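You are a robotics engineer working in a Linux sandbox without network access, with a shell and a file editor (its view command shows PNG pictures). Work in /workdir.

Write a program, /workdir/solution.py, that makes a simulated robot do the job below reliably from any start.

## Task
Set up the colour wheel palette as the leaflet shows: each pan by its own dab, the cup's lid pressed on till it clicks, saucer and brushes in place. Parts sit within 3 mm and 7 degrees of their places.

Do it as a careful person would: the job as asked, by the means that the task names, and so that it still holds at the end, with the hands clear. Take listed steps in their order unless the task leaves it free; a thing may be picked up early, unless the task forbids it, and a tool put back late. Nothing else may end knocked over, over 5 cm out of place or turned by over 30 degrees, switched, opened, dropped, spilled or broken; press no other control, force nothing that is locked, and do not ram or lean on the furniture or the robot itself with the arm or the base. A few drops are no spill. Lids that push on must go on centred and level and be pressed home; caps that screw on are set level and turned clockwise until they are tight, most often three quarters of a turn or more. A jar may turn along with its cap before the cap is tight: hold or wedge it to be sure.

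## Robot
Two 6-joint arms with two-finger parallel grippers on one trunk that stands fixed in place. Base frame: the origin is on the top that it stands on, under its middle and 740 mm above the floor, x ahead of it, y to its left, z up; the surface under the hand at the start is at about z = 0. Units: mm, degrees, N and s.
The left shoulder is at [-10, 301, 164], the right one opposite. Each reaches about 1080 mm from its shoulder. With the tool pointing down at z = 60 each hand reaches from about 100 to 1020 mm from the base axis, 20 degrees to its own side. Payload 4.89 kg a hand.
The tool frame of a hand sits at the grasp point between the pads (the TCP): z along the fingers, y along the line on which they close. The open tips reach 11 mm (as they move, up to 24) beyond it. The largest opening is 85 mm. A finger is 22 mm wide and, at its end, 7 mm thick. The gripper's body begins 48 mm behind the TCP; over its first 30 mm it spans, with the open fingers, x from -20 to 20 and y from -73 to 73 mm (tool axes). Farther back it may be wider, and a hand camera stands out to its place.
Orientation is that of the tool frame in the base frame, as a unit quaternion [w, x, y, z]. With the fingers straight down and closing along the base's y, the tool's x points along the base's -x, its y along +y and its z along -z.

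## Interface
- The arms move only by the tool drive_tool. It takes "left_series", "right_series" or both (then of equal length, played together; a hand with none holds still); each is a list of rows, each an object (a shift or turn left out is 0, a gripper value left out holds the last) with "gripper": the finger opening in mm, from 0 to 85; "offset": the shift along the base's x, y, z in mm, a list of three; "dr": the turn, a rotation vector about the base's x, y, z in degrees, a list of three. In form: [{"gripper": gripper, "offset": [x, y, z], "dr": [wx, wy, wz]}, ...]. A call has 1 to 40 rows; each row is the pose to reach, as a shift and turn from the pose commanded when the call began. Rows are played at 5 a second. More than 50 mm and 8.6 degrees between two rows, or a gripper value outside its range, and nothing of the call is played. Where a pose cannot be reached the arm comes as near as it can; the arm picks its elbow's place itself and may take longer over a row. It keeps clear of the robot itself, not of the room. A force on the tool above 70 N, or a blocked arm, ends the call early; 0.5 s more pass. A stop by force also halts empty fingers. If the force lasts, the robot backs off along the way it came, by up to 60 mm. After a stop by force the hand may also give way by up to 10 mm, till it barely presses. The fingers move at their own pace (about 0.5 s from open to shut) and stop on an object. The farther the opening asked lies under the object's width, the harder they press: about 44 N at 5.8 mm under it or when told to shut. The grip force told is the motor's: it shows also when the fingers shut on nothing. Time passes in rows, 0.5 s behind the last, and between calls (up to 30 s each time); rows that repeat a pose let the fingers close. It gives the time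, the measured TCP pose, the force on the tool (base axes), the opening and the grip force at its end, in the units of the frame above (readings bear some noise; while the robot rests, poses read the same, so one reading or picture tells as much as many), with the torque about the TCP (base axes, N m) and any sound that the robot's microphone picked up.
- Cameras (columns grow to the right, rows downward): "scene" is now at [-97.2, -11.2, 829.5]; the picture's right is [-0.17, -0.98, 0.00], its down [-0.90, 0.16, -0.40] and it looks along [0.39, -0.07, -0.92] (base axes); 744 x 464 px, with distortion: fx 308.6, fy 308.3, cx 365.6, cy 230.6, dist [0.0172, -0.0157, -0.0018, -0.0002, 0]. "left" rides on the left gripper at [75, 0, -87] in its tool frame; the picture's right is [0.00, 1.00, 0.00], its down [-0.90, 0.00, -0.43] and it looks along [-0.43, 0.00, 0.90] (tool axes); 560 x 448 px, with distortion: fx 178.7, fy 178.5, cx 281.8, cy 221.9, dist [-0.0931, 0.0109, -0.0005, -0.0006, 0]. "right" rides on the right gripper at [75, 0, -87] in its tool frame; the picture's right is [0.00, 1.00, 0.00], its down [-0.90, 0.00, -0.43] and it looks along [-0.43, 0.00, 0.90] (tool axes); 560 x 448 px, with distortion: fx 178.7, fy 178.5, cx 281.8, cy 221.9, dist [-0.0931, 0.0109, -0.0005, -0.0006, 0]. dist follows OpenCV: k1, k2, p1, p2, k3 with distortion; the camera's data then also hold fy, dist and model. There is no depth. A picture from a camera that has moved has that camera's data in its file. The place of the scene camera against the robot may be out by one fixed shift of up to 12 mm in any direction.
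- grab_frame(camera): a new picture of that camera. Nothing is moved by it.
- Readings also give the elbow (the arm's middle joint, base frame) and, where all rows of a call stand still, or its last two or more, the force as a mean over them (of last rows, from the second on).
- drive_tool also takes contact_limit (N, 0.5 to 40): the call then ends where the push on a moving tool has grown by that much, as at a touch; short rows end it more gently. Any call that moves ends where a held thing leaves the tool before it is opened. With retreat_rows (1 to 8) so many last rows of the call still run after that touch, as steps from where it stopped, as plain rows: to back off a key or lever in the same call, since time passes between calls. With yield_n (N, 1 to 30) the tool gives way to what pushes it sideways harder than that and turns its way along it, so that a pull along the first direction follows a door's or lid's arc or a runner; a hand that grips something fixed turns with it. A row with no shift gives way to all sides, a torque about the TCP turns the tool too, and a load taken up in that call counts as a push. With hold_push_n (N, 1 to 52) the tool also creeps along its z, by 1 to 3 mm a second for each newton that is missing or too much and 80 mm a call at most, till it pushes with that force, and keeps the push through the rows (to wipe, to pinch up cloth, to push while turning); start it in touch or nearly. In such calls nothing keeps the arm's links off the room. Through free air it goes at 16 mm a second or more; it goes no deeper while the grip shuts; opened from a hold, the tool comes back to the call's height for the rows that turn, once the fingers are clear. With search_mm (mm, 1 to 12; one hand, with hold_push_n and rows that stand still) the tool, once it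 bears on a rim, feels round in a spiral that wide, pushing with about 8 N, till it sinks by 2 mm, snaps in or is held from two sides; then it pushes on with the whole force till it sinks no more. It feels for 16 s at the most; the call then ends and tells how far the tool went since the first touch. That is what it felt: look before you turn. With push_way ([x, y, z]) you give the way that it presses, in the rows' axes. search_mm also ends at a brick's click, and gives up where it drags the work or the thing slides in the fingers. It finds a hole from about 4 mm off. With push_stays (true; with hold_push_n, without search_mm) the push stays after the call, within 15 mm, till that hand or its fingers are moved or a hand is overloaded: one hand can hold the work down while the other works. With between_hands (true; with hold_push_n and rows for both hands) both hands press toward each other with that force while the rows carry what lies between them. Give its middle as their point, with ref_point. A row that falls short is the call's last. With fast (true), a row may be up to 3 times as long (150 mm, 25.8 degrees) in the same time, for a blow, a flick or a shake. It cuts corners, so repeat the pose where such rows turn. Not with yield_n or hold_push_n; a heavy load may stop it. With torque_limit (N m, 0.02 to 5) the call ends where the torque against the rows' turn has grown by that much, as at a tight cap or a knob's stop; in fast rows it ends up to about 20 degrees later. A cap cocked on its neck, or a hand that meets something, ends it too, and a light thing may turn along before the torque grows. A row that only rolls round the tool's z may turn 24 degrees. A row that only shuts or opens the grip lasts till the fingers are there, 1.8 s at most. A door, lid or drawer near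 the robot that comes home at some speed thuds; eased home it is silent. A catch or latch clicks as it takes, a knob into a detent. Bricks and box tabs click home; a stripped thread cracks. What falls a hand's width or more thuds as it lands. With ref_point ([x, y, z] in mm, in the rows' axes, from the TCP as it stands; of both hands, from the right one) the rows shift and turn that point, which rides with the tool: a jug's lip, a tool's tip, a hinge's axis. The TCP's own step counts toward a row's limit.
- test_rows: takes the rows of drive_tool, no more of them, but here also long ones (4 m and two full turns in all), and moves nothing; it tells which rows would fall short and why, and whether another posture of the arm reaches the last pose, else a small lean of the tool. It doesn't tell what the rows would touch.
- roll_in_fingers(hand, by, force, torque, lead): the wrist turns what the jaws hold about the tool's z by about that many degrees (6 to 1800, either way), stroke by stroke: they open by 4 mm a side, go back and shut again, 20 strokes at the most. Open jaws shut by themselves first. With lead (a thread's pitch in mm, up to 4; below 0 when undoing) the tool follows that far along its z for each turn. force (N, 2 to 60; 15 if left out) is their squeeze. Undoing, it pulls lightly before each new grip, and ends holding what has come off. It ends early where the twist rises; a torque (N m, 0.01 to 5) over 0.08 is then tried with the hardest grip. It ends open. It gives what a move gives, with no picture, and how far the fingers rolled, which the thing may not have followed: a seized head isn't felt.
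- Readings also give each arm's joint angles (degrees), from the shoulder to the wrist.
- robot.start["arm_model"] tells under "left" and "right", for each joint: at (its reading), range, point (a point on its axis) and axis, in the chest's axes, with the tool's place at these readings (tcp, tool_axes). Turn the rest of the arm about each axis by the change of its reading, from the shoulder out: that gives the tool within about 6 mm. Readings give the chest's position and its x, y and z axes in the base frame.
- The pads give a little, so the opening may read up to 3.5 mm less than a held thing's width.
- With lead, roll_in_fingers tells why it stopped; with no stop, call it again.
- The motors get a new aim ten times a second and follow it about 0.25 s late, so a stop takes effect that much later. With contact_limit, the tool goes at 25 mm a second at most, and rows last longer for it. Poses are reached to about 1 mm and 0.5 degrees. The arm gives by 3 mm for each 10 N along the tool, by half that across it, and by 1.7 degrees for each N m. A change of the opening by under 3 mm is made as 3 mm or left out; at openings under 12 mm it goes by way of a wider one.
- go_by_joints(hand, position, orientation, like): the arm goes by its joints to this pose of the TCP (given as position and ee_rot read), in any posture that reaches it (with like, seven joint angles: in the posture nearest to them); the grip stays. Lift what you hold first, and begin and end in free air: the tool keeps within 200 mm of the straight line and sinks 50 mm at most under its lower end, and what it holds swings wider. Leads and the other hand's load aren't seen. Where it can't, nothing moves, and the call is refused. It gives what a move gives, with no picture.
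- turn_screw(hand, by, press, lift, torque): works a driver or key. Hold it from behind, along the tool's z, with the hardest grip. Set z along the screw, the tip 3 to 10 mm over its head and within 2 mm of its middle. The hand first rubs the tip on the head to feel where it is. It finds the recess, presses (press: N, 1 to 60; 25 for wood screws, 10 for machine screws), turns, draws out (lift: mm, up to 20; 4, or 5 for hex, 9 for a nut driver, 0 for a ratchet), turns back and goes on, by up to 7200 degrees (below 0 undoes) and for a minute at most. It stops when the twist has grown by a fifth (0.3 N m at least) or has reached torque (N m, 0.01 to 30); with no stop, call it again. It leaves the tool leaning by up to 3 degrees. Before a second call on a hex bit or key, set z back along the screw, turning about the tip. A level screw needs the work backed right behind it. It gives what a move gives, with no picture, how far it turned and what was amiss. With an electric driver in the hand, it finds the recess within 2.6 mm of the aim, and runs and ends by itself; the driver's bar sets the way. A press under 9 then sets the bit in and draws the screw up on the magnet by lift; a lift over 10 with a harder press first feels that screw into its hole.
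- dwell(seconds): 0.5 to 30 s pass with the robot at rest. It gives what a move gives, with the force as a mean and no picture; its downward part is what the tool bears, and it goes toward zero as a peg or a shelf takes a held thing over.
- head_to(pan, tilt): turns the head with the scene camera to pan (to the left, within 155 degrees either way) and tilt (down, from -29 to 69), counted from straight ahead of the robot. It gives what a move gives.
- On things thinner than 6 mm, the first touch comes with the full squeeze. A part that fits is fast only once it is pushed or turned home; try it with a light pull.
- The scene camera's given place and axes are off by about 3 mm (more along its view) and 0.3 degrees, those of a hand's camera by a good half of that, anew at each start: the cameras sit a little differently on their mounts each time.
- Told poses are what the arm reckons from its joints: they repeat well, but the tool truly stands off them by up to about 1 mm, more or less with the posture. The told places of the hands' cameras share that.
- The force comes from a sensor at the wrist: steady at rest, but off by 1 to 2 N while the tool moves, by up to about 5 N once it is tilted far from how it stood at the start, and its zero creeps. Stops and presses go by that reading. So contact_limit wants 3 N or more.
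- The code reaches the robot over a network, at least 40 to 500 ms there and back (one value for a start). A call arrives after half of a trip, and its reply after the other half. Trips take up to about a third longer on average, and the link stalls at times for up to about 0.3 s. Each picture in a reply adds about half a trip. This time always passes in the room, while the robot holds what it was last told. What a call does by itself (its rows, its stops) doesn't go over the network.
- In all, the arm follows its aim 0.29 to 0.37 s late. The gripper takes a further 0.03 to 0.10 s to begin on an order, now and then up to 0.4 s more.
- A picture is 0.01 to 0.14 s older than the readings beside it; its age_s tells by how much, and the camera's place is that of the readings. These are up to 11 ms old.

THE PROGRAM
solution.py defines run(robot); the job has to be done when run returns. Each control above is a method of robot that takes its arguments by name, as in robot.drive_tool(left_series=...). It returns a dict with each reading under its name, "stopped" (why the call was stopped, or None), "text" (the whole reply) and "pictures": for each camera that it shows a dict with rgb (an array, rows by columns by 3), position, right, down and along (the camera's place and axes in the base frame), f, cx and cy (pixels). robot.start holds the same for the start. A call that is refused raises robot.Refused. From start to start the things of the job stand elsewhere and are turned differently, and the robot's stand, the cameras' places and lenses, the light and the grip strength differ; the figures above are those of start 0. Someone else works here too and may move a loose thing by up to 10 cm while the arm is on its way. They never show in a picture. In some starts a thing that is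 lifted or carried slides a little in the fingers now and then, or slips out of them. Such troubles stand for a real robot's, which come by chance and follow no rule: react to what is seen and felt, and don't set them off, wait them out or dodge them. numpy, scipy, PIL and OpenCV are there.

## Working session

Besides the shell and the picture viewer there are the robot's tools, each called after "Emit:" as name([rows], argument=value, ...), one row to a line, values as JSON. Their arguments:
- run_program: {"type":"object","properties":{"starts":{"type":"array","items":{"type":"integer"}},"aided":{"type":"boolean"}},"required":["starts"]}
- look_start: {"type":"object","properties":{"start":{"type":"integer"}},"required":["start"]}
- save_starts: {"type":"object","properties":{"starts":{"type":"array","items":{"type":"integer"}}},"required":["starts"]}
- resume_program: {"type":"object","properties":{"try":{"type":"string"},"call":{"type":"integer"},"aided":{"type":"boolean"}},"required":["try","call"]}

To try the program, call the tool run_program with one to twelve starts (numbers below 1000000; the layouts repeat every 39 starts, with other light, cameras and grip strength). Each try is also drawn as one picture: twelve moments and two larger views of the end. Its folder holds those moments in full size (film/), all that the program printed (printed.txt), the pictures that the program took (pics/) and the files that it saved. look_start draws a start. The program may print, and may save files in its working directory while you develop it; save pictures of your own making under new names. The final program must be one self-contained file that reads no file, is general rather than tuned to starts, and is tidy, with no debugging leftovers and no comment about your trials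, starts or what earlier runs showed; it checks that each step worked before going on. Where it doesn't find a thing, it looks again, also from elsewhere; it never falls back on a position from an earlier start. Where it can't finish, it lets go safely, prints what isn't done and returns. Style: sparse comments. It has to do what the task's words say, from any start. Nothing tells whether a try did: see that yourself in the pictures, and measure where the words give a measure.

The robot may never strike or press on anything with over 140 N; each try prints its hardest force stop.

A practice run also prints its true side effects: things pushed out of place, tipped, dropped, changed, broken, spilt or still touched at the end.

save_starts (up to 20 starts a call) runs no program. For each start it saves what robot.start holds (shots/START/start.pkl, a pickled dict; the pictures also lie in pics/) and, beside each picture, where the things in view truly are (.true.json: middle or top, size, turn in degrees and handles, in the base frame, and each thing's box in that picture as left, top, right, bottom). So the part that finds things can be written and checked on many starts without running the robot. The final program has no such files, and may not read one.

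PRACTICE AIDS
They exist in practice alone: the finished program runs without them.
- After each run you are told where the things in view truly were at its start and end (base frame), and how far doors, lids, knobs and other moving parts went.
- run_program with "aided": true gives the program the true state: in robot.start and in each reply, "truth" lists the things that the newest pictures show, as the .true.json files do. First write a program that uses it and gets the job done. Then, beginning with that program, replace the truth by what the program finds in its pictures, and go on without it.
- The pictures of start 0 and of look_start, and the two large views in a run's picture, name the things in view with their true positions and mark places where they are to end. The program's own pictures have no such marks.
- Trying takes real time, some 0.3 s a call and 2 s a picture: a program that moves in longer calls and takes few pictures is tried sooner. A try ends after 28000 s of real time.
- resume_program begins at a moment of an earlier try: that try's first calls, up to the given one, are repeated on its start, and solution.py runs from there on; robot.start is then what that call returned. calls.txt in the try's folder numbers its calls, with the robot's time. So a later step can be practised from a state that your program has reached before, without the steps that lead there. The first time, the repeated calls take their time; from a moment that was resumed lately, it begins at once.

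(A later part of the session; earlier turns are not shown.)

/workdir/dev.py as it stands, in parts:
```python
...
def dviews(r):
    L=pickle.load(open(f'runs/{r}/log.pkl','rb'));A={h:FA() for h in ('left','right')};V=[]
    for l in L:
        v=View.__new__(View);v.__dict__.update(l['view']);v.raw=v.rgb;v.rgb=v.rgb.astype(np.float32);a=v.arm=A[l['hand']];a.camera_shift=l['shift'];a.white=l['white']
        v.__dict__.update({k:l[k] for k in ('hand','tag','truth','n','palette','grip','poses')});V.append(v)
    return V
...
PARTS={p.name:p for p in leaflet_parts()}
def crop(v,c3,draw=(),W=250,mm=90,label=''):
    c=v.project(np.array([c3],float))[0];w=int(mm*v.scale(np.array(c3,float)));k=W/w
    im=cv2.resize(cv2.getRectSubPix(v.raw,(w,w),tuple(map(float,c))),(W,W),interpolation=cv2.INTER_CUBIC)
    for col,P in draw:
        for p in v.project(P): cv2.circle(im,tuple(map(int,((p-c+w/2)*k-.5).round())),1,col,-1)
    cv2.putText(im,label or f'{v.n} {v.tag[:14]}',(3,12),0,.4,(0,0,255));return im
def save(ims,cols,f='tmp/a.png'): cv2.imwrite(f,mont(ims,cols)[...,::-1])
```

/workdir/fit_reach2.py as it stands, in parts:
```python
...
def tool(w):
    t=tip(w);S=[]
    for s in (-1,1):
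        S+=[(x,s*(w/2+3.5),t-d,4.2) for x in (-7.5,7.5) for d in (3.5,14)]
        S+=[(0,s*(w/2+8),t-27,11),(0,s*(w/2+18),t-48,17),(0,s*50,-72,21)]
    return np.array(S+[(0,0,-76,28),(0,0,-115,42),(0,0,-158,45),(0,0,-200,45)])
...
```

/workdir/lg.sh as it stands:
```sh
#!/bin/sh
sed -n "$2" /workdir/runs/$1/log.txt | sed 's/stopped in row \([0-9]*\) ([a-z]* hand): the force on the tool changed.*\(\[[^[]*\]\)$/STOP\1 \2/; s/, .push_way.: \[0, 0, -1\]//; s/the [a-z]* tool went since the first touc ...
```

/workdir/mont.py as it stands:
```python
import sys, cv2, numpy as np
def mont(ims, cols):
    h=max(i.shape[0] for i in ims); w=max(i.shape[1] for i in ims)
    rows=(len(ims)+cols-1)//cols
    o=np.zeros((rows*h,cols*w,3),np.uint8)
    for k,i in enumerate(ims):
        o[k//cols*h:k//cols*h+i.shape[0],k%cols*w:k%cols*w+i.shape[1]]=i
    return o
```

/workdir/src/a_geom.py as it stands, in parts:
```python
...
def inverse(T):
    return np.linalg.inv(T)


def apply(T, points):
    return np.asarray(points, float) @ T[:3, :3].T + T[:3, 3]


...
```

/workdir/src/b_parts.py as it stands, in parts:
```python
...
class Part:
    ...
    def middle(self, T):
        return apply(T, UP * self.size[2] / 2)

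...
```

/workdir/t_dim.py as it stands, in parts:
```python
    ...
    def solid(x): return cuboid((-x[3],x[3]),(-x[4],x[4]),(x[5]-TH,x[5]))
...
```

```bash
cd /workdir; for s in 3 4 23; do ./lg.sh 013_start$s '2,$p' 170; done; cat > t1.py <<'E'
from dev import *
ims=[]
for r in ('013_start3','013_start4','013_start23'):
  V=dviews(r)
  for v in [v for v in V if 'lid' in v.tag][-5:]:
    p=PARTS['lid'];T=v.poses['lid'] if v.grip is None else v.tool@inverse(v.grip)
    ims.append(crop(v,p.middle(T),[((255,0,0),apply(T,p.solid[::2]))],W=260,mm=100))
  while len(ims)%5: ims.append(ims[0]*0)
save(ims,5)
E
python3 t1.py
```

```text
  54.9   obs [366.6 253.3  25.3] t5 err [ 1.6 -1.7 -2.7] y0 truetilt 0 b [81. 52. 71.] c 1.0
  58.2 reach #41 cup left [366.3 255.2  46.8  33.4  -5.1  -0.8] slant 0 48.0 True
  58.2   obs [366.3 255.3  27.7] t0 err [ 1.3  0.3 -0.3] y0 truetilt 0 b [62. 76.] c 1.0
  60.0 reach #45 cup left [366.3 255.3  49.4  27.4  -0.   -0. ] slant 0 48.0 True
  60.0   obs [366.3 255.3  28. ] t0 err [1.3 0.3 0. ] y0 truetilt 0 b [61. 75. 82.] c 1.0
  62.2    #49 {'contact_limit': 6} z 49.7 F [0.0, -0.1, 0.4] o 60.5
  66.9   picked 46.8 20.4 [ 0.1  0.3 43.8]
  69.7   in hand [-0.8 -0.4 43.6] [329.2 -40.6  59.4] t2 err [2.2 1.4 0.4] y0 truetilt 0 pal [329.4 -39.6 -90.7]
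  71.2    #57 {'contact_limit': 4} z 53.4 F [0.2, -0.1, 0.9] o 46.8 STOP10 []
  73.7   home [ 0.7 -0.2  0.8]
  75.0    #59 {'contact_limit': 15} z 93.5 F [-0.5, 0.2, -0.4] o 54.0
  77.4   SEATED cup [ 0.  -0.7 -0. ] 0 0.65 1.0 [329.  -39.7  31. ] t0 err [1.  0.3 0. ] y0 truetilt 0
  80.7   obs [365.9 340.9  12.3] t0 err [0.9 0.9 0.3] y0 truetilt 0 b [75. 46. 78.] c 1.0
  82.8 reach #66 lid left [365.2 339.7  30.6  60.    6.9  -4. ] slant 8 53.0 True
  82.8   obs [366.  340.7  12.6] t0 err [1.  0.7 0.6] y0 truetilt 0 b [74. 67.] c 1.0
  84.0    #69 {'contact_limit': 6} z 31.1 F [-0.1, -0.1, 0.2] o 65.2
  88.2   picked 53.5 25.4 [ 2.  -0.5 24.3]
  91.5   in hand [ 3.4 -0.4 24.4] [328.4 -40.5  81. ] t2 err [ -36.6 -380.5   69. ] y0 truetilt 0 pal [329.1 -39.1 -90.7]
  92.9    #77 {'contact_limit': 4} z 77.2 F [0.0, 0.1, 0.0] o 53.5 STOP7 []
  94.9    #78 {'contact_limit': 7} z 75.6 F [-0.3, 0.0, 0.9] o 53.5 STOP5 []
  96.7    #79 {'hold_push_n': 8, 'search_mm': 4} z 72.0 F [-2.2, 0.0, 0.1] o 53.5 stopped in row 2 (left hand): it sank and bears again, or is held from two sides; the co
 109.1   home [1.8 0.7 2.3]
 110.4    #81 {'contact_limit': 15} z 99.6 F [0.0, -0.1, -0.4] o 60.8
 114.9    #84 {'contact_limit': 4} z 81.0 F [0.1, -0.6, 1.2] o 31.5 STOP14 []
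 118.3    #85 {'contact_limit': 36} z 81.0 F [-0.2, 0.3, 3.4] o 29.2 STOP17 []
 125.5   click False
 125.5   SEATED lid [-0.2  0.1 -0. ] 0 0.74 1.0 [329.  -39.6  51. ] t0 err [ -36.  -379.6   39. ] y0 truetilt 0
 128.8 END 90 8.187067935
  54.5   obs [381.5 117.8  26.8] t0 err [-0.5  0.8 -1.2] y0 truetilt 0 b [78. 77. 62.] c 0.99
  57.6 reach #41 cup left [381.5 117.8  48.4  23.4   0.   -0. ] slant 0 48.0 True
  57.6   obs [381.4 118.2  28. ] t0 err [-0.6  1.2  0. ] y0 truetilt 0 b [64. 77.] c 1.0
  58.8 reach #45 cup left [381.4 118.3  49.7  30.1  -0.3   0.2] slant 0 48.0 True
  58.8   obs [381.5 118.2  28. ] t0 err [-0.5  1.2  0. ] y0 truetilt 0 b [62. 76. 68.] c 1.0
  60.1    #48 {'contact_limit': 6} z 50.1 F [0.6, -0.3, 0.5] o 60.5
  64.6   picked 46.7 16.8 [ 0.2  0.4 44. ]
  67.0   in hand [-0.6  0.9 43.8] [309.5 -97.3  59.8] t0 err [ 0.5  0.7 -0.2] y0 truetilt 1 pal [309.1 -97.9 -88.4]
  69.4    #57 {'contact_limit': 4} z 54.3 F [1.2, -0.1, -0.1] o 46.7 STOP10 []
  72.0   home [ 0.7 -0.2  1.5]
  73.3    #59 {'contact_limit': 15} z 94.5 F [-0.3, 0.1, -0.6] o 54.3
  75.6   SEATED cup [-0.7  0.3  0. ] 0 0.52 1.0 [308.9 -97.9  31. ] t0 err [-0.1  1.1  0. ] y0 truetilt 0
  78.9   obs [362.5 302.3  12.8] t0 err [-0.5  1.3  0.8] y0 truetilt 0 b [75. 73. 74.] c 0.85
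  81.4 reach #66 lid left [361.  300.1  31.8  56.6  13.3  -8.8] slant 16 53.0 True
  81.4   obs [362.4 302.1  11.5] t0 err [-0.6  1.1 -0.5] y0 truetilt 0 b [63. 72.] c 1.0
  82.5    #69 {'contact_limit': 6} z 30.5 F [-0.2, 0.2, 0.4] o 65.1
  86.5   picked 53.7 42.5 [ 4.7 -0.4 24.6]
  90.0   in hand [ 5.9  0.2 24.5] [307.9 -98.8  80.4] t2 err [ -55.1 -399.8   68.4] y0 truetilt 0 pal [309.  -97.6 -88.4]
  91.3    #77 {'contact_limit': 4} z 77.2 F [-0.3, 0.9, 0.9] o 53.7 STOP8 []
  93.5    #78 {'contact_limit': 7} z 76.4 F [-0.1, 0.8, 0.1] o 53.7 STOP4 []
  95.0    #79 {'hold_push_n': 8, 'search_mm': 4} z 72.8 F [-1.6, -6.0, 7.7] o 53.7 None ['went: [0.3, 4.4, -2.4]']
 112.2   home [0.8 3.3 2.6]
 114.4    #81 {'contact_limit': 15} z 95.1 F [-0.1, 1.5, -1.0] o 60.5
 118.9    #84 {'contact_limit': 4} z 82.7 F [0.0, -0.2, 1.5] o 32.4 STOP12 []
 122.0    #85 {'contact_limit': 36} z 81.9 F [1.3, 0.0, 3.8] o 29.2 STOP19 ['heard: snap']
 129.6   click False
 129.6   SEATED lid [-0.4  0.1 -0. ] 0 0.76 1.0 [309.1 -97.9  51. ] t0 err [ -53.9 -398.9   39. ] y0 truetilt 0
 132.7 END 90 8.246036534
  60.7   obs [347.9 216.3  26.1] t0 err [-1.1  0.3 -1.9] y0 truetilt 0 b [53. 48. 49.] c 0.93
  64.8 reach #41 cup left [347.9 216.3  47.8 142.   -0.    0. ] slant 0 48.0 True
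  64.8   obs [348.  217.1  28.2] t0 err [-1.   1.1  0.2] y0 truetilt 0 b [50. 56.] c 1.0
  66.6    #44 {'contact_limit': 6} z 49.6 F [0.7, 0.6, -0.2] o 60.5
  72.0   picked 46.8 17.6 [ 0.   0.2 43.6]
  74.8   in hand [ 1.5 -0.  43.5] [311.6 -31.6  58.4] t1 err [-0.4  0.4  0.4] y0 truetilt 1 pal [310.2 -30.6 -90.3]
  76.6    #52 {'contact_limit': 4} z 53.4 F [0.5, -0.2, 1.2] o 46.8 STOP11 []
  79.5   home [ 0.8 -0.6  0.9]
  81.1    #54 {'contact_limit': 15} z 93.1 F [0.4, 0.5, -1.1] o 54.2
  83.5   SEATED cup [ 1.   0.8 -0. ] 0 0.66 1.0 [310.2 -30.6  31. ] t0 err [-0.8  0.4  0. ] y0 truetilt 0
  87.5   obs [401.4 366.   10.5] t13 err [0.4 1.  0.5] y0 truetilt 9 b [77. 78. 73.] c 0.98
  90.5 reach #61 lid left [404.  366.8  32.4  69.4   6.3   3.7] slant 16 53.0 True
  90.5   obs [400.7 365.8   9.7] t11 err [-0.3  0.8 -0.3] y0 truetilt 9 b [64. 70.] c 1.0
  92.2    #64 {'contact_limit': 6} z 31.8 F [0.3, 0.9, 0.2] o 65.1
  97.1   picked 52.3 20.3 [ 4.8  0.1 27.8]
 100.8   in hand [ 7.3  0.4 27.9] [309.2 -33.1  80.3] t2 err [ -91.8 -398.1   70.3] y0 truetilt 9 pal [310.3 -30.7 -90.4]
 102.7    #72 {'contact_limit': 4} z 80.6 F [0.4, 0.0, 1.4] o 52.3 STOP9 []
 105.2    #73 {'contact_limit': 7} z 80.4 F [0.3, 0.6, 0.9] o 52.3 STOP5 []
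 106.8    #74 {'hold_push_n': 8, 'search_mm': 4} z 75.0 F [2.3, 0.1, 0.7] o 52.3 stopped in row 2 (left hand): it sank and bears again, or is held from two sides; the com
 116.3   home [-0.2  2.2  1.1]
 117.8    #76 {'contact_limit': 15} z 101.7 F [1.2, 1.2, -0.9] o 60.1
 122.8    #79 {'contact_limit': 4} z 81.0 F [0.5, 0.2, 1.1] o 32.0 STOP13 []
 126.2    #80 {'contact_limit': 36} z 81.3 F [1.0, -0.6, 3.3] o 27.7 STOP17 []
 133.9   click False
 133.9   SEATED lid [ 0.6 -0.7 -0.1] 0 0.7 1.0 [310.3 -30.4  51. ] t0 err [ -90.7 -395.4   41. ] y0 truetilt 9
 137.6 END 85 7.814834268
```

View /workdir/tmp/a.png

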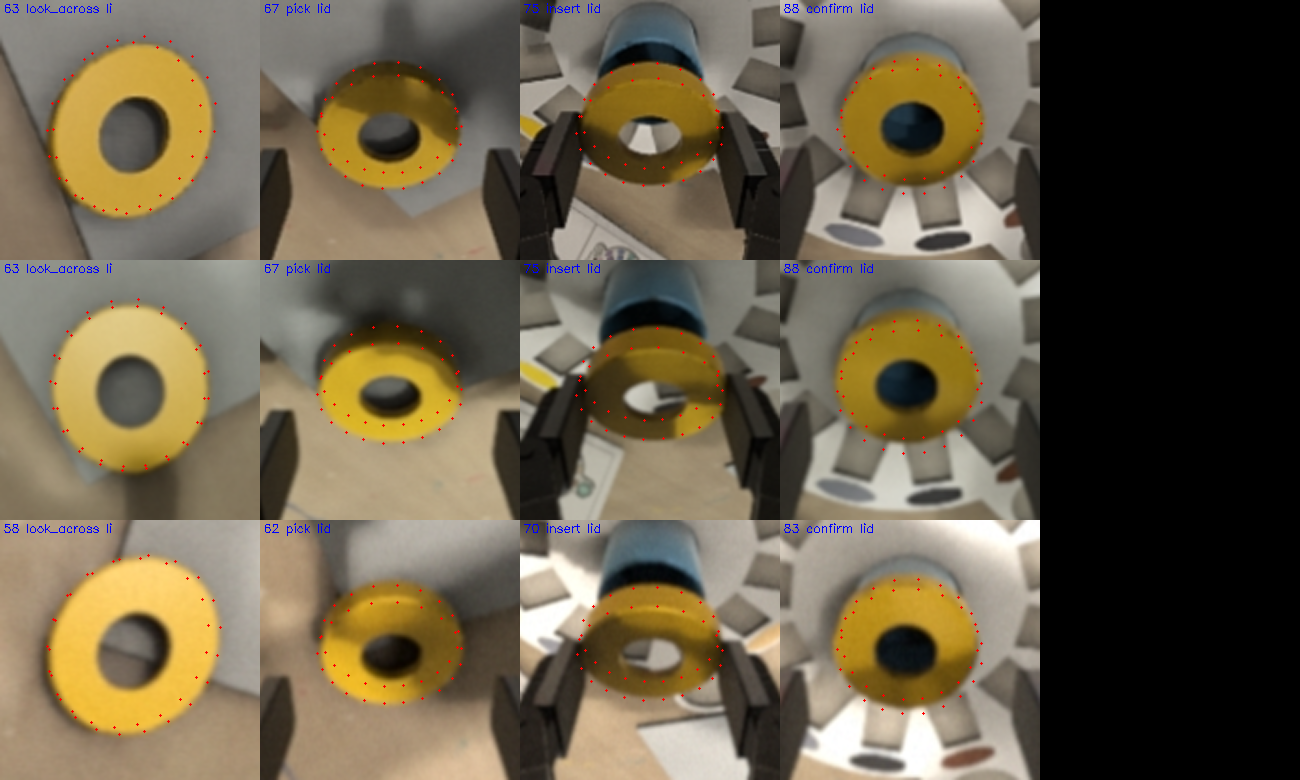

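```bash
cd /workdir && ls && wc -l src/*.py && cat build.sh && cat src/a_geom.py src/b_view.py
```

```text
__pycache__
an_reach.py
base.py
build.sh
cam.py
dev.py
ds.py
fit0.py
fit_reach.py
fit_reach2.py
kin0.py
lg.sh
lib.py
mont.py
pics
runs
shots
solution.py
src
start0
t1.py
t_br.py
t_br2.py
t_col.py
t_dim.py
t_feas.py
t_feas2.py
t_fit.py
t_fit2.py
t_fit3.py
t_id.py
t_lid.py
t_pal.py
t_pan.py
t_pan2.py
t_pan3.py
t_pan4.py
t_round.py
t_show.py
t_show2.py
t_side.py
t_spot.py
tmp
tr.py
v1.py
v2.py
  150 src/a_geom.py
   76 src/b_palette.py
  334 src/b_parts.py
  152 src/b_view.py
  197 src/c_arm.py
  496 src/d_job.py
   82 src/x_collect.py
   82 src/x_dev.py
 1569 total
#!/bin/sh
cd /workdir/src; cat a_geom.py b_view.py b_palette.py b_parts.py c_arm.py d_job.py > ../solution.py
[ "$1" = dev ] && cat x_dev.py >> ../solution.py
python3 -m py_compile ../solution.py
"""Sets up the colour wheel palette: twelve pans, the cup with its lid, the saucer and two brushes."""
import cv2
import numpy as np
from scipy.optimize import linear_sum_assignment
from scipy.spatial.transform import Rotation

UP = np.array([0., 0., 1.])
DOWN = np.diag([-1., 1., -1.])


# ---------------------------------------------------------------- geometry

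def norm(v):
    return np.linalg.norm(v, axis=-1)


def unit(v):
    return v / np.maximum(norm(v), 1e-9)[..., None]


def dot(a, b):
    return (a * b).sum(-1)


def rotation(v):
    return Rotation.from_rotvec(np.array(v, float), degrees=True).as_matrix()


def rotvec(R):
    return Rotation.from_matrix(R).as_rotvec(degrees=True)


def yawed(angle):
    return rotation(np.multiply.outer(angle, UP))


def frame(p=(0, 0, 0), R=np.eye(3)):
    p = np.asarray(p, float)
    T = np.zeros(np.broadcast_shapes(p.shape[:-1], R.shape[:-2]) + (4, 4))
    T[..., :3, :3], T[..., :3, 3], T[..., 3, 3] = R, p, 1
    return T


def inverse(T):
    return np.linalg.inv(T)


def apply(T, points):
    return np.asarray(points, float) @ T[:3, :3].T + T[:3, 3]


def shifted(T, by):
    return frame(T[..., :3, 3] + by, T[..., :3, :3])


def angle_between(a, b):
    return np.degrees(np.arccos(np.clip(dot(unit(a), unit(b)), -1, 1)))


def swing(a, b):
    """Rotation vector of the shortest turn from direction a to direction b."""
    return unit(np.cross(a, b)) * angle_between(a, b)


def heading(v):
    return np.degrees(np.arctan2(v[..., 1], v[..., 0]))


def wrap(angle, period=360):
    return (angle + period / 2) % period - period / 2


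def tool_pose(q):
    """Pose from (x, y, z, yaw, lean about x, lean about y); all zero angles point straight down."""
    q = np.asarray(q, float)
    lean = rotation(q[..., [4, 5, 5]] * [1, 1, 0])
    return frame(q[..., :3], lean @ yawed(q[..., 3]) @ DOWN)


def ring(radius, z=0., count=24):
    a = np.arange(count) * 2 * np.pi / count
    return np.c_[radius * np.cos(a), radius * np.sin(a), np.full(count, float(z))]


# ---------------------------------------------------------------- robot model

def fingertip(width):
    """How far the fingertips reach beyond the TCP at this opening."""
    return np.sqrt(57.15 ** 2 - (width / 2 - 5) ** 2) - 32.6


def hand_balls(width):
    """The hand with its camera as balls (x, y, z, radius) in the tool frame."""
    tip, half = fingertip(width), width / 2
    balls = [(0, 0, -76, 28), (0, 0, -115, 42), (0, 0, -158, 45), (0, 0, -200, 45), (76, 0, -108, 26)]
    for s in (-1, 1):
        balls += [(x, s * (half + 3.5), tip - back, 4.2) for x in (-7.5, 0, 7.5) for back in (3.5, 14)]
        balls += [(0, s * (half + 8), tip - 27, 11), (0, s * (half + 18), tip - 48, 17), (0, s * 50, -72, 21)]
    return np.array(balls, float)


def segment_distance(p, a, b):
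    t = np.clip(dot(p - a, b - a) / dot(b - a, b - a), 0, 1)
    return norm(p - a - t[..., None] * (b - a))


def block(at, top, radius=0., half=(0., 0.), yaw=0.):
    """An upright obstacle whose footprint is a rectangle grown by radius."""
    return (at[0], at[1], np.cos(np.radians(yaw)), np.sin(np.radians(yaw)), half[0], half[1], radius, top)


def block_distance(p, blocks):
    x, y, c, s, hx, hy, radius, top = np.array(blocks, np.float32).T
    p = p.astype(np.float32)
    dx, dy, dz = p[..., :1] - x, p[..., 1:2] - y, p[..., 2:] - top
    u, v = abs(dx * c + dy * s) - hx, abs(dy * c - dx * s) - hy
    side = np.hypot(np.maximum(u, 0), np.maximum(v, 0)) + np.minimum(np.maximum(u, v), 0) - radius
    return (np.hypot(np.maximum(side, 0), np.maximum(dz, 0)) + np.minimum(np.maximum(side, dz), 0)).min(-1)


class Posture:
    """Where the links of one arm (side 1 left, -1 right) are for an array of tool poses."""

    def __init__(self, side, T):
        x, y, z, p = (T[:, :3, k] for k in range(4))
        base = np.array([60., 420. * side, 164.])
        flange = p - 242 * z
        span = norm((flange - base)[:, :2])
        self.pan = heading(flange - base) + side * np.degrees(np.arcsin(np.minimum(134 / span, 1)))
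        out = yawed(self.pan)[:, :, 0]
        inward = side * np.cross(out, UP)
        axis = unit(side * np.cross(inward, z))
        wrist = flange - 100 * axis
        reach, height = dot(wrist - base, out), wrist[:, 2] - base[2]
        bend = np.arccos(np.clip((reach ** 2 + height ** 2 - 425 ** 2 - 392 ** 2) / (2 * 425 * 392), -1, 1))
        lift = np.arctan2(reach, height) - np.arctan2(392 * np.sin(bend), 425 + 392 * np.cos(bend))
        elbow = base + 425 * (np.sin(lift)[:, None] * out + np.cos(lift)[:, None] * UP)
        self.roll = np.degrees(np.arctan2(dot(y, axis), -dot(x, axis)))
        self.room = 6 * np.min([172 - abs(self.roll), 163 - np.degrees(bend), np.degrees(bend) - 10,
                                (span - 140) / 6, 70 - abs(angle_between(z, inward) - 90)], 0)
        fore = wrist - 127 * inward
        self.wrist = np.stack([flange, flange + 35 * axis, wrist], 1)
        self.forearm = np.stack([wrist - 64 * inward] + [fore + t * (elbow - fore) for t in (0, .2, .4, .6, .8)], 1)
        self.bars = [(base + 60 * inward, base + 150 * inward, 63), (base + 137 * inward, elbow + 137 * inward, 88)]


STAND = [block((60, y), top, radius) for y in (-420, 420) for top, radius in ((76, 103), (217, 85))]
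STAND += [block((0, 0), 52, 55), block((0, 0), 170, 28)]
CAMERA = np.array([75., 0, -87, 1])
MAST = np.array([[10., 0, 100], [-100., 0, 830]])


# ---------------------------------------------------------------- pictures

def cuboid(xs, ys, zs):
    return np.array([(x, y, z) for x in xs for y in ys for z in zs], float)


def plane(xs, ys, z):
    return np.stack(np.broadcast_arrays(xs[None], ys[:, None], z), -1)


class View:
    """A picture with its camera; arm is the one that carries the camera, if any."""

    def __init__(self, picture, arm=None):
        self.rgb = cv2.GaussianBlur(picture['rgb'].astype(np.float32), (0, 0), .45)
        u, _, v = np.linalg.svd(np.array([picture[key] for key in ('right', 'down', 'along')], float))
        self.axes, self.place, self.arm = u @ v, np.array(picture['position'], float), arm
        self.focal = np.array([picture['f'], picture.get('fy', picture['f'])])
        self.centre = np.array([picture['cx'], picture['cy']])
        self.dist = np.array(picture.get('dist', [0] * 5), float)
        self.open = np.zeros(self.rgb.shape[:2], np.uint8)
        self.open[3:-3, 3:-3] = 1
        if arm:
            self.tool = arm.pose
            self.mask_fingers(arm.reading('opening'))

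    def mask_fingers(self, width):
        tip, half = fingertip(width), width / 2 + 1
        for s in (-1, 1):
            finger = cuboid((-11.5, 11.5), (s * half, s * (half + 7.5)), (tip - 42, tip + .5))
            links = np.array([(18, half + 8, tip - 40), (14, half + 24, tip - 48), (-14, half + 24, tip - 44),
                              (-14, half + 8, tip - 26), (-20, half, tip - 42), (20, half, tip - 42),
                              (16, half + 36, -66), (25, half + 36, -95), (25, 10, -95)]) * [1, s, 1]
            for points in (finger, links):
                self.mask(apply(self.tool, points))
        self.mask(apply(self.tool, np.vstack([cuboid([12], (-32, 32), [-47]), cuboid([40], (-40, 40), [-92])])))

    def mask(self, points):
        cv2.fillConvexPoly(self.open, cv2.convexHull(self.project(points).round().astype(np.int32)), 0)

    @property
    def origin(self):
        return self.place + self.tool[:3, :3] @ self.arm.camera_shift if self.arm else self.place

    def project(self, points):
        local = (points - self.origin) @ self.axes.T
        xy = local[..., :2] / np.maximum(local[..., 2:], norm(local[..., :2])[..., None] / 3 + 1e-6)
        x, y = xy[..., 0], xy[..., 1]
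        r = np.minimum(x * x + y * y, 5)
        k1, k2, p1, p2, k3 = self.dist
        gain = 1 + r * (k1 + r * (k2 + r * k3))
        bent = [x * gain + 2 * p1 * x * y + p2 * (r + 2 * x * x), y * gain + p1 * (r + 2 * y * y) + 2 * p2 * x * y]
        return np.stack(bent, -1) * self.focal + self.centre

    @staticmethod
    def lookup(image, uv, how):
        uv = uv.astype(np.float32)
        flat = uv.reshape(-1, uv.shape[-2], 2)
        return cv2.remap(image, flat, None, how).reshape(uv.shape[:-1] + image.shape[2:])

    def colours(self, uv):
        return self.lookup(self.rgb, uv, cv2.INTER_LINEAR) / np.float32(self.arm.white if self.arm else 1)

    def sees(self, uv):
        return self.lookup(self.open, uv, cv2.INTER_NEAREST) > 0

    def sample(self, points):
        uv = self.project(points)
        return self.colours(uv), self.sees(uv)

    def scale(self, point):
        """Pixels per mm at that point."""
        return self.focal[0] / norm(point - self.origin)

    def top_view(self, xs, ys, z):
        return self.sample(plane(xs, ys, z))

    def edges(self, uv, normals, reach, slope):
        """Along each normal, the offset and strength of the best edge; slope rates colour steps."""
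        steps = np.arange(-reach - 1, reach + 1.01, 1 / 3)
        line = uv[:, None] + steps[None, :, None] * normals[:, None]
        colours = self.colours(line)
        strength = slope(colours[:, :-4], colours[:, 4:])
        steps = steps[2:-2]
        left, middle, right = strength[:, :-2], strength[:, 1:-1], strength[:, 2:]
        tops = np.where((middle >= left) & (middle >= right), middle, 0)
        best = (np.arange(len(uv)), (tops * (1 - .5 * (steps[1:-1] / (reach + 1)) ** 2)).argmax(1))
        curve = np.minimum(left[best] - 2 * middle[best] + right[best], -1e-9)
        offset = steps[1:-1][best[1]] + np.clip((left[best] - right[best]) / curve / 2, -1, 1) / 3
        seen = self.sees(uv) & self.sees(uv + normals * (offset[:, None] + 1))
        return offset, np.maximum(tops[best], 0), seen


def whitening(inner, outer):
    """How much whiter it gets from the inner colour to the outer one."""
    return (outer.min(-1) - inner.min(-1)) / (inner.mean(-1) + outer.mean(-1) + 30) * 2


def tint(rgb):
    """Colour without its brightness, as two opponent channels."""
    r, g, b = np.moveaxis(rgb / (rgb.sum(-1, keepdims=True) + 25), -1, 0)
    return np.stack([(2 * r - g - b) / 2, (g - b) * .866], -1)


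def hue_match(rgb, hue, full):
    """0 to 1: how far the colour leans toward the hue (an angle); 1 from the saturation full on."""
    along, across = np.moveaxis(tint(rgb) @ yawed(hue)[:2, :2], -1, 0)
    return np.clip((along - 2 * abs(across)) / full, 0, 1)


def seen_colours(views, points):
    return np.vstack([rgb[seen] for rgb, seen in (view.sample(points) for view in views)])


def peaks(score, xs, ys, count, apart):
    """The highest places of a map as (value, x, y, index), at least apart cells from each other."""
    score, found = np.array(score, np.float32), []
    for _ in range(count):
        j, i = np.unravel_index(score.argmax(), score.shape)
        found.append((score[j, i], xs[i], ys[j], (j, i)))
        cv2.circle(score, (int(i), int(j)), apart, -9, -1)
    return found


def fit_edges(views, outline, start, slope, reaches, prior, floor=.03):
    """Moves a model until its outlines lie on edges in the views.

    outline(view, x) gives the image normals and a function that maps parameters to the outline's pixels.
    Returns the parameters and, for each view, how well each visible outline point is backed by an edge.
    """
    x = np.array(start, float)
    for reach in reaches:
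        matches = []
        for view in views:
            pixels, normals, unit_length = outline(view, x)
            uv = pixels(x)
            span = max(reach * unit_length, 1.4)
            offset, strength, seen = view.edges(uv, normals, span, slope)
            weight = seen * strength / (strength + floor)
            matches.append((pixels, normals, uv + offset[:, None] * normals, weight, seen, span))
        for _ in range(3):
            def misses(x):
                return np.concatenate([dot(m[0](x) - m[2], m[1]) for m in matches] + [prior(x)])

            miss = misses(x)
            slopes = np.stack([(misses(x + d) - miss) * 100 for d in np.eye(len(x)) / 100], 1)
            weights = np.concatenate([m[3] / (1 + (dot(m[0](x) - m[2], m[1]) * 3.5 / m[5]) ** 2) for m in matches])
            weighted = slopes.T * np.r_[weights, np.ones(len(miss) - len(weights))]
            x = x - np.linalg.solve(weighted @ slopes + .003 * np.eye(len(x)), weighted @ miss)
    return x, [(m[3] * np.exp(-(dot(m[0](x) - m[2], m[1]) / .8) ** 2))[m[4]] for m in matches]
```

```bash
cd /workdir && cat src/b_palette.py
```

```text
# ---------------------------------------------------------------- the palette

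PAINTS = {  # in the leaflet's order: direction on the wheel, hue, saturation, lightness against the surroundings
    'red': (30, 0, .35, -.25), 'orange': (60, 25, .3, -.05), 'yellow': (90, 55, .22, .1),
    'blue': (300, -131, .27, -.2), 'purple': (330, -90, .16, -.15), 'pink': (0, -30, .14, .2),
    'beige': (210, 38, .12, .23), 'green': (240, 117, .21, -.3), 'teal': (270, -178, .26, -.15),
    'grey': (120, -132, .03, 0.), 'black': (150, -128, .01, -.7), 'brown': (180, 19, .18, -.43)}
PALETTE_TOP, WELL_FLOOR, SOCKET_TOP = 15., 9., 36.
DAB = (99.5, 6.9, 16.3)


def palette_outline():
    """Points and outward normals of the dabs' rims in the palette's frame."""
    circle = ring(1, count=14)
    points = [(circle * [DAB[1], DAB[2], 0] + [DAB[0], 0, PALETTE_TOP]) @ yawed(a).T for a in range(0, 360, 30)]
    normals = [unit(circle * [DAB[2], DAB[1], 0]) @ yawed(a).T for a in range(0, 360, 30)]
    return np.vstack(points), np.vstack(normals)


def flat_pose(x):
    return frame([x[0], x[1], 0], yawed(x[2]))


def spot_palette(view):
    """Rough place and turn of the wheel of dabs, with a score."""
    step = 3.
    xs, ys = np.arange(30, 600, step), np.arange(-480, 420, step)
    rgb, seen = view.top_view(xs, ys, PALETTE_TOP)
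    colour = cv2.GaussianBlur(tint(rgb), (0, 0), 1.)
    colour = (colour - cv2.GaussianBlur(colour, (0, 0), 7.)) * seen[..., None]
    maps = []
    for angle, hue, saturation, _ in PAINTS.values():
        if saturation > .13:
            along, across = np.moveaxis(colour @ yawed(hue)[:2, :2], -1, 0)
            match = np.clip((along - abs(across)) / .06, 0, 1).astype(np.float32)
            maps.append((angle, np.pad(cv2.GaussianBlur(match, (0, 0), 1.), 40)))
    best = (0, None)
    for yaw in range(0, 360, 4):
        total = 0
        for angle, match in maps:
            i, j = 40 + np.round(yawed(yaw + angle)[:2, 0] * DAB[0] / step).astype(int)
            total = total + match[j:j + len(ys), i:i + len(xs)]
        j, i = np.unravel_index(total.argmax(), total.shape)
        if total[j, i] / len(maps) > best[0]:
            best = (total[j, i] / len(maps), np.array([xs[i], ys[j], yaw]))
    return best


def fit_palette(views, start, reaches=(7, 4, 2, 1), arm=None):
    """Refines the palette's (x, y, yaw); given an arm, also where its camera really sits."""
    points, normals = palette_outline()

    def outline(view, x):
        def pixels(x):
            shift = view.tool[:3, :3] @ x[4:] if arm else 0
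            return view.project(apply(flat_pose(x), points + x[3] * normals) - shift)

        along = pixels(x + np.eye(len(x))[3]) - pixels(x)
        ahead = view.project(apply(flat_pose(x), points + np.cross(UP, normals)))
        across = unit(ahead - view.project(apply(flat_pose(x), points)))[:, ::-1] * [1, -1]
        return pixels, across * np.sign(dot(across, along))[:, None], view.scale(np.r_[x[:2], 0])

    x, backing = fit_edges(views, outline, np.r_[start, np.zeros(4 if arm else 1)], whitening, reaches,
                           lambda x: x[3:] * [1, .05, .05, .05][:len(x) - 3], floor=.05)
    return x, np.concatenate(backing)


def white_balance(views, palette):
    """The colour cast of the views, from the brighter unclipped parts of the palette's white hub."""
    hub = apply(palette, np.vstack([ring(radius, PALETTE_TOP, 36) for radius in (33, 40, 47)]))
    rgb = seen_colours(views, hub)
    rgb = rgb[np.argsort(rgb.max(1))][:max((rgb.max(1) < 240).sum(), 20)]
    rgb = rgb[len(rgb) // 2:] + 1
    return np.median(rgb / rgb.mean(1, keepdims=True), 0)
```

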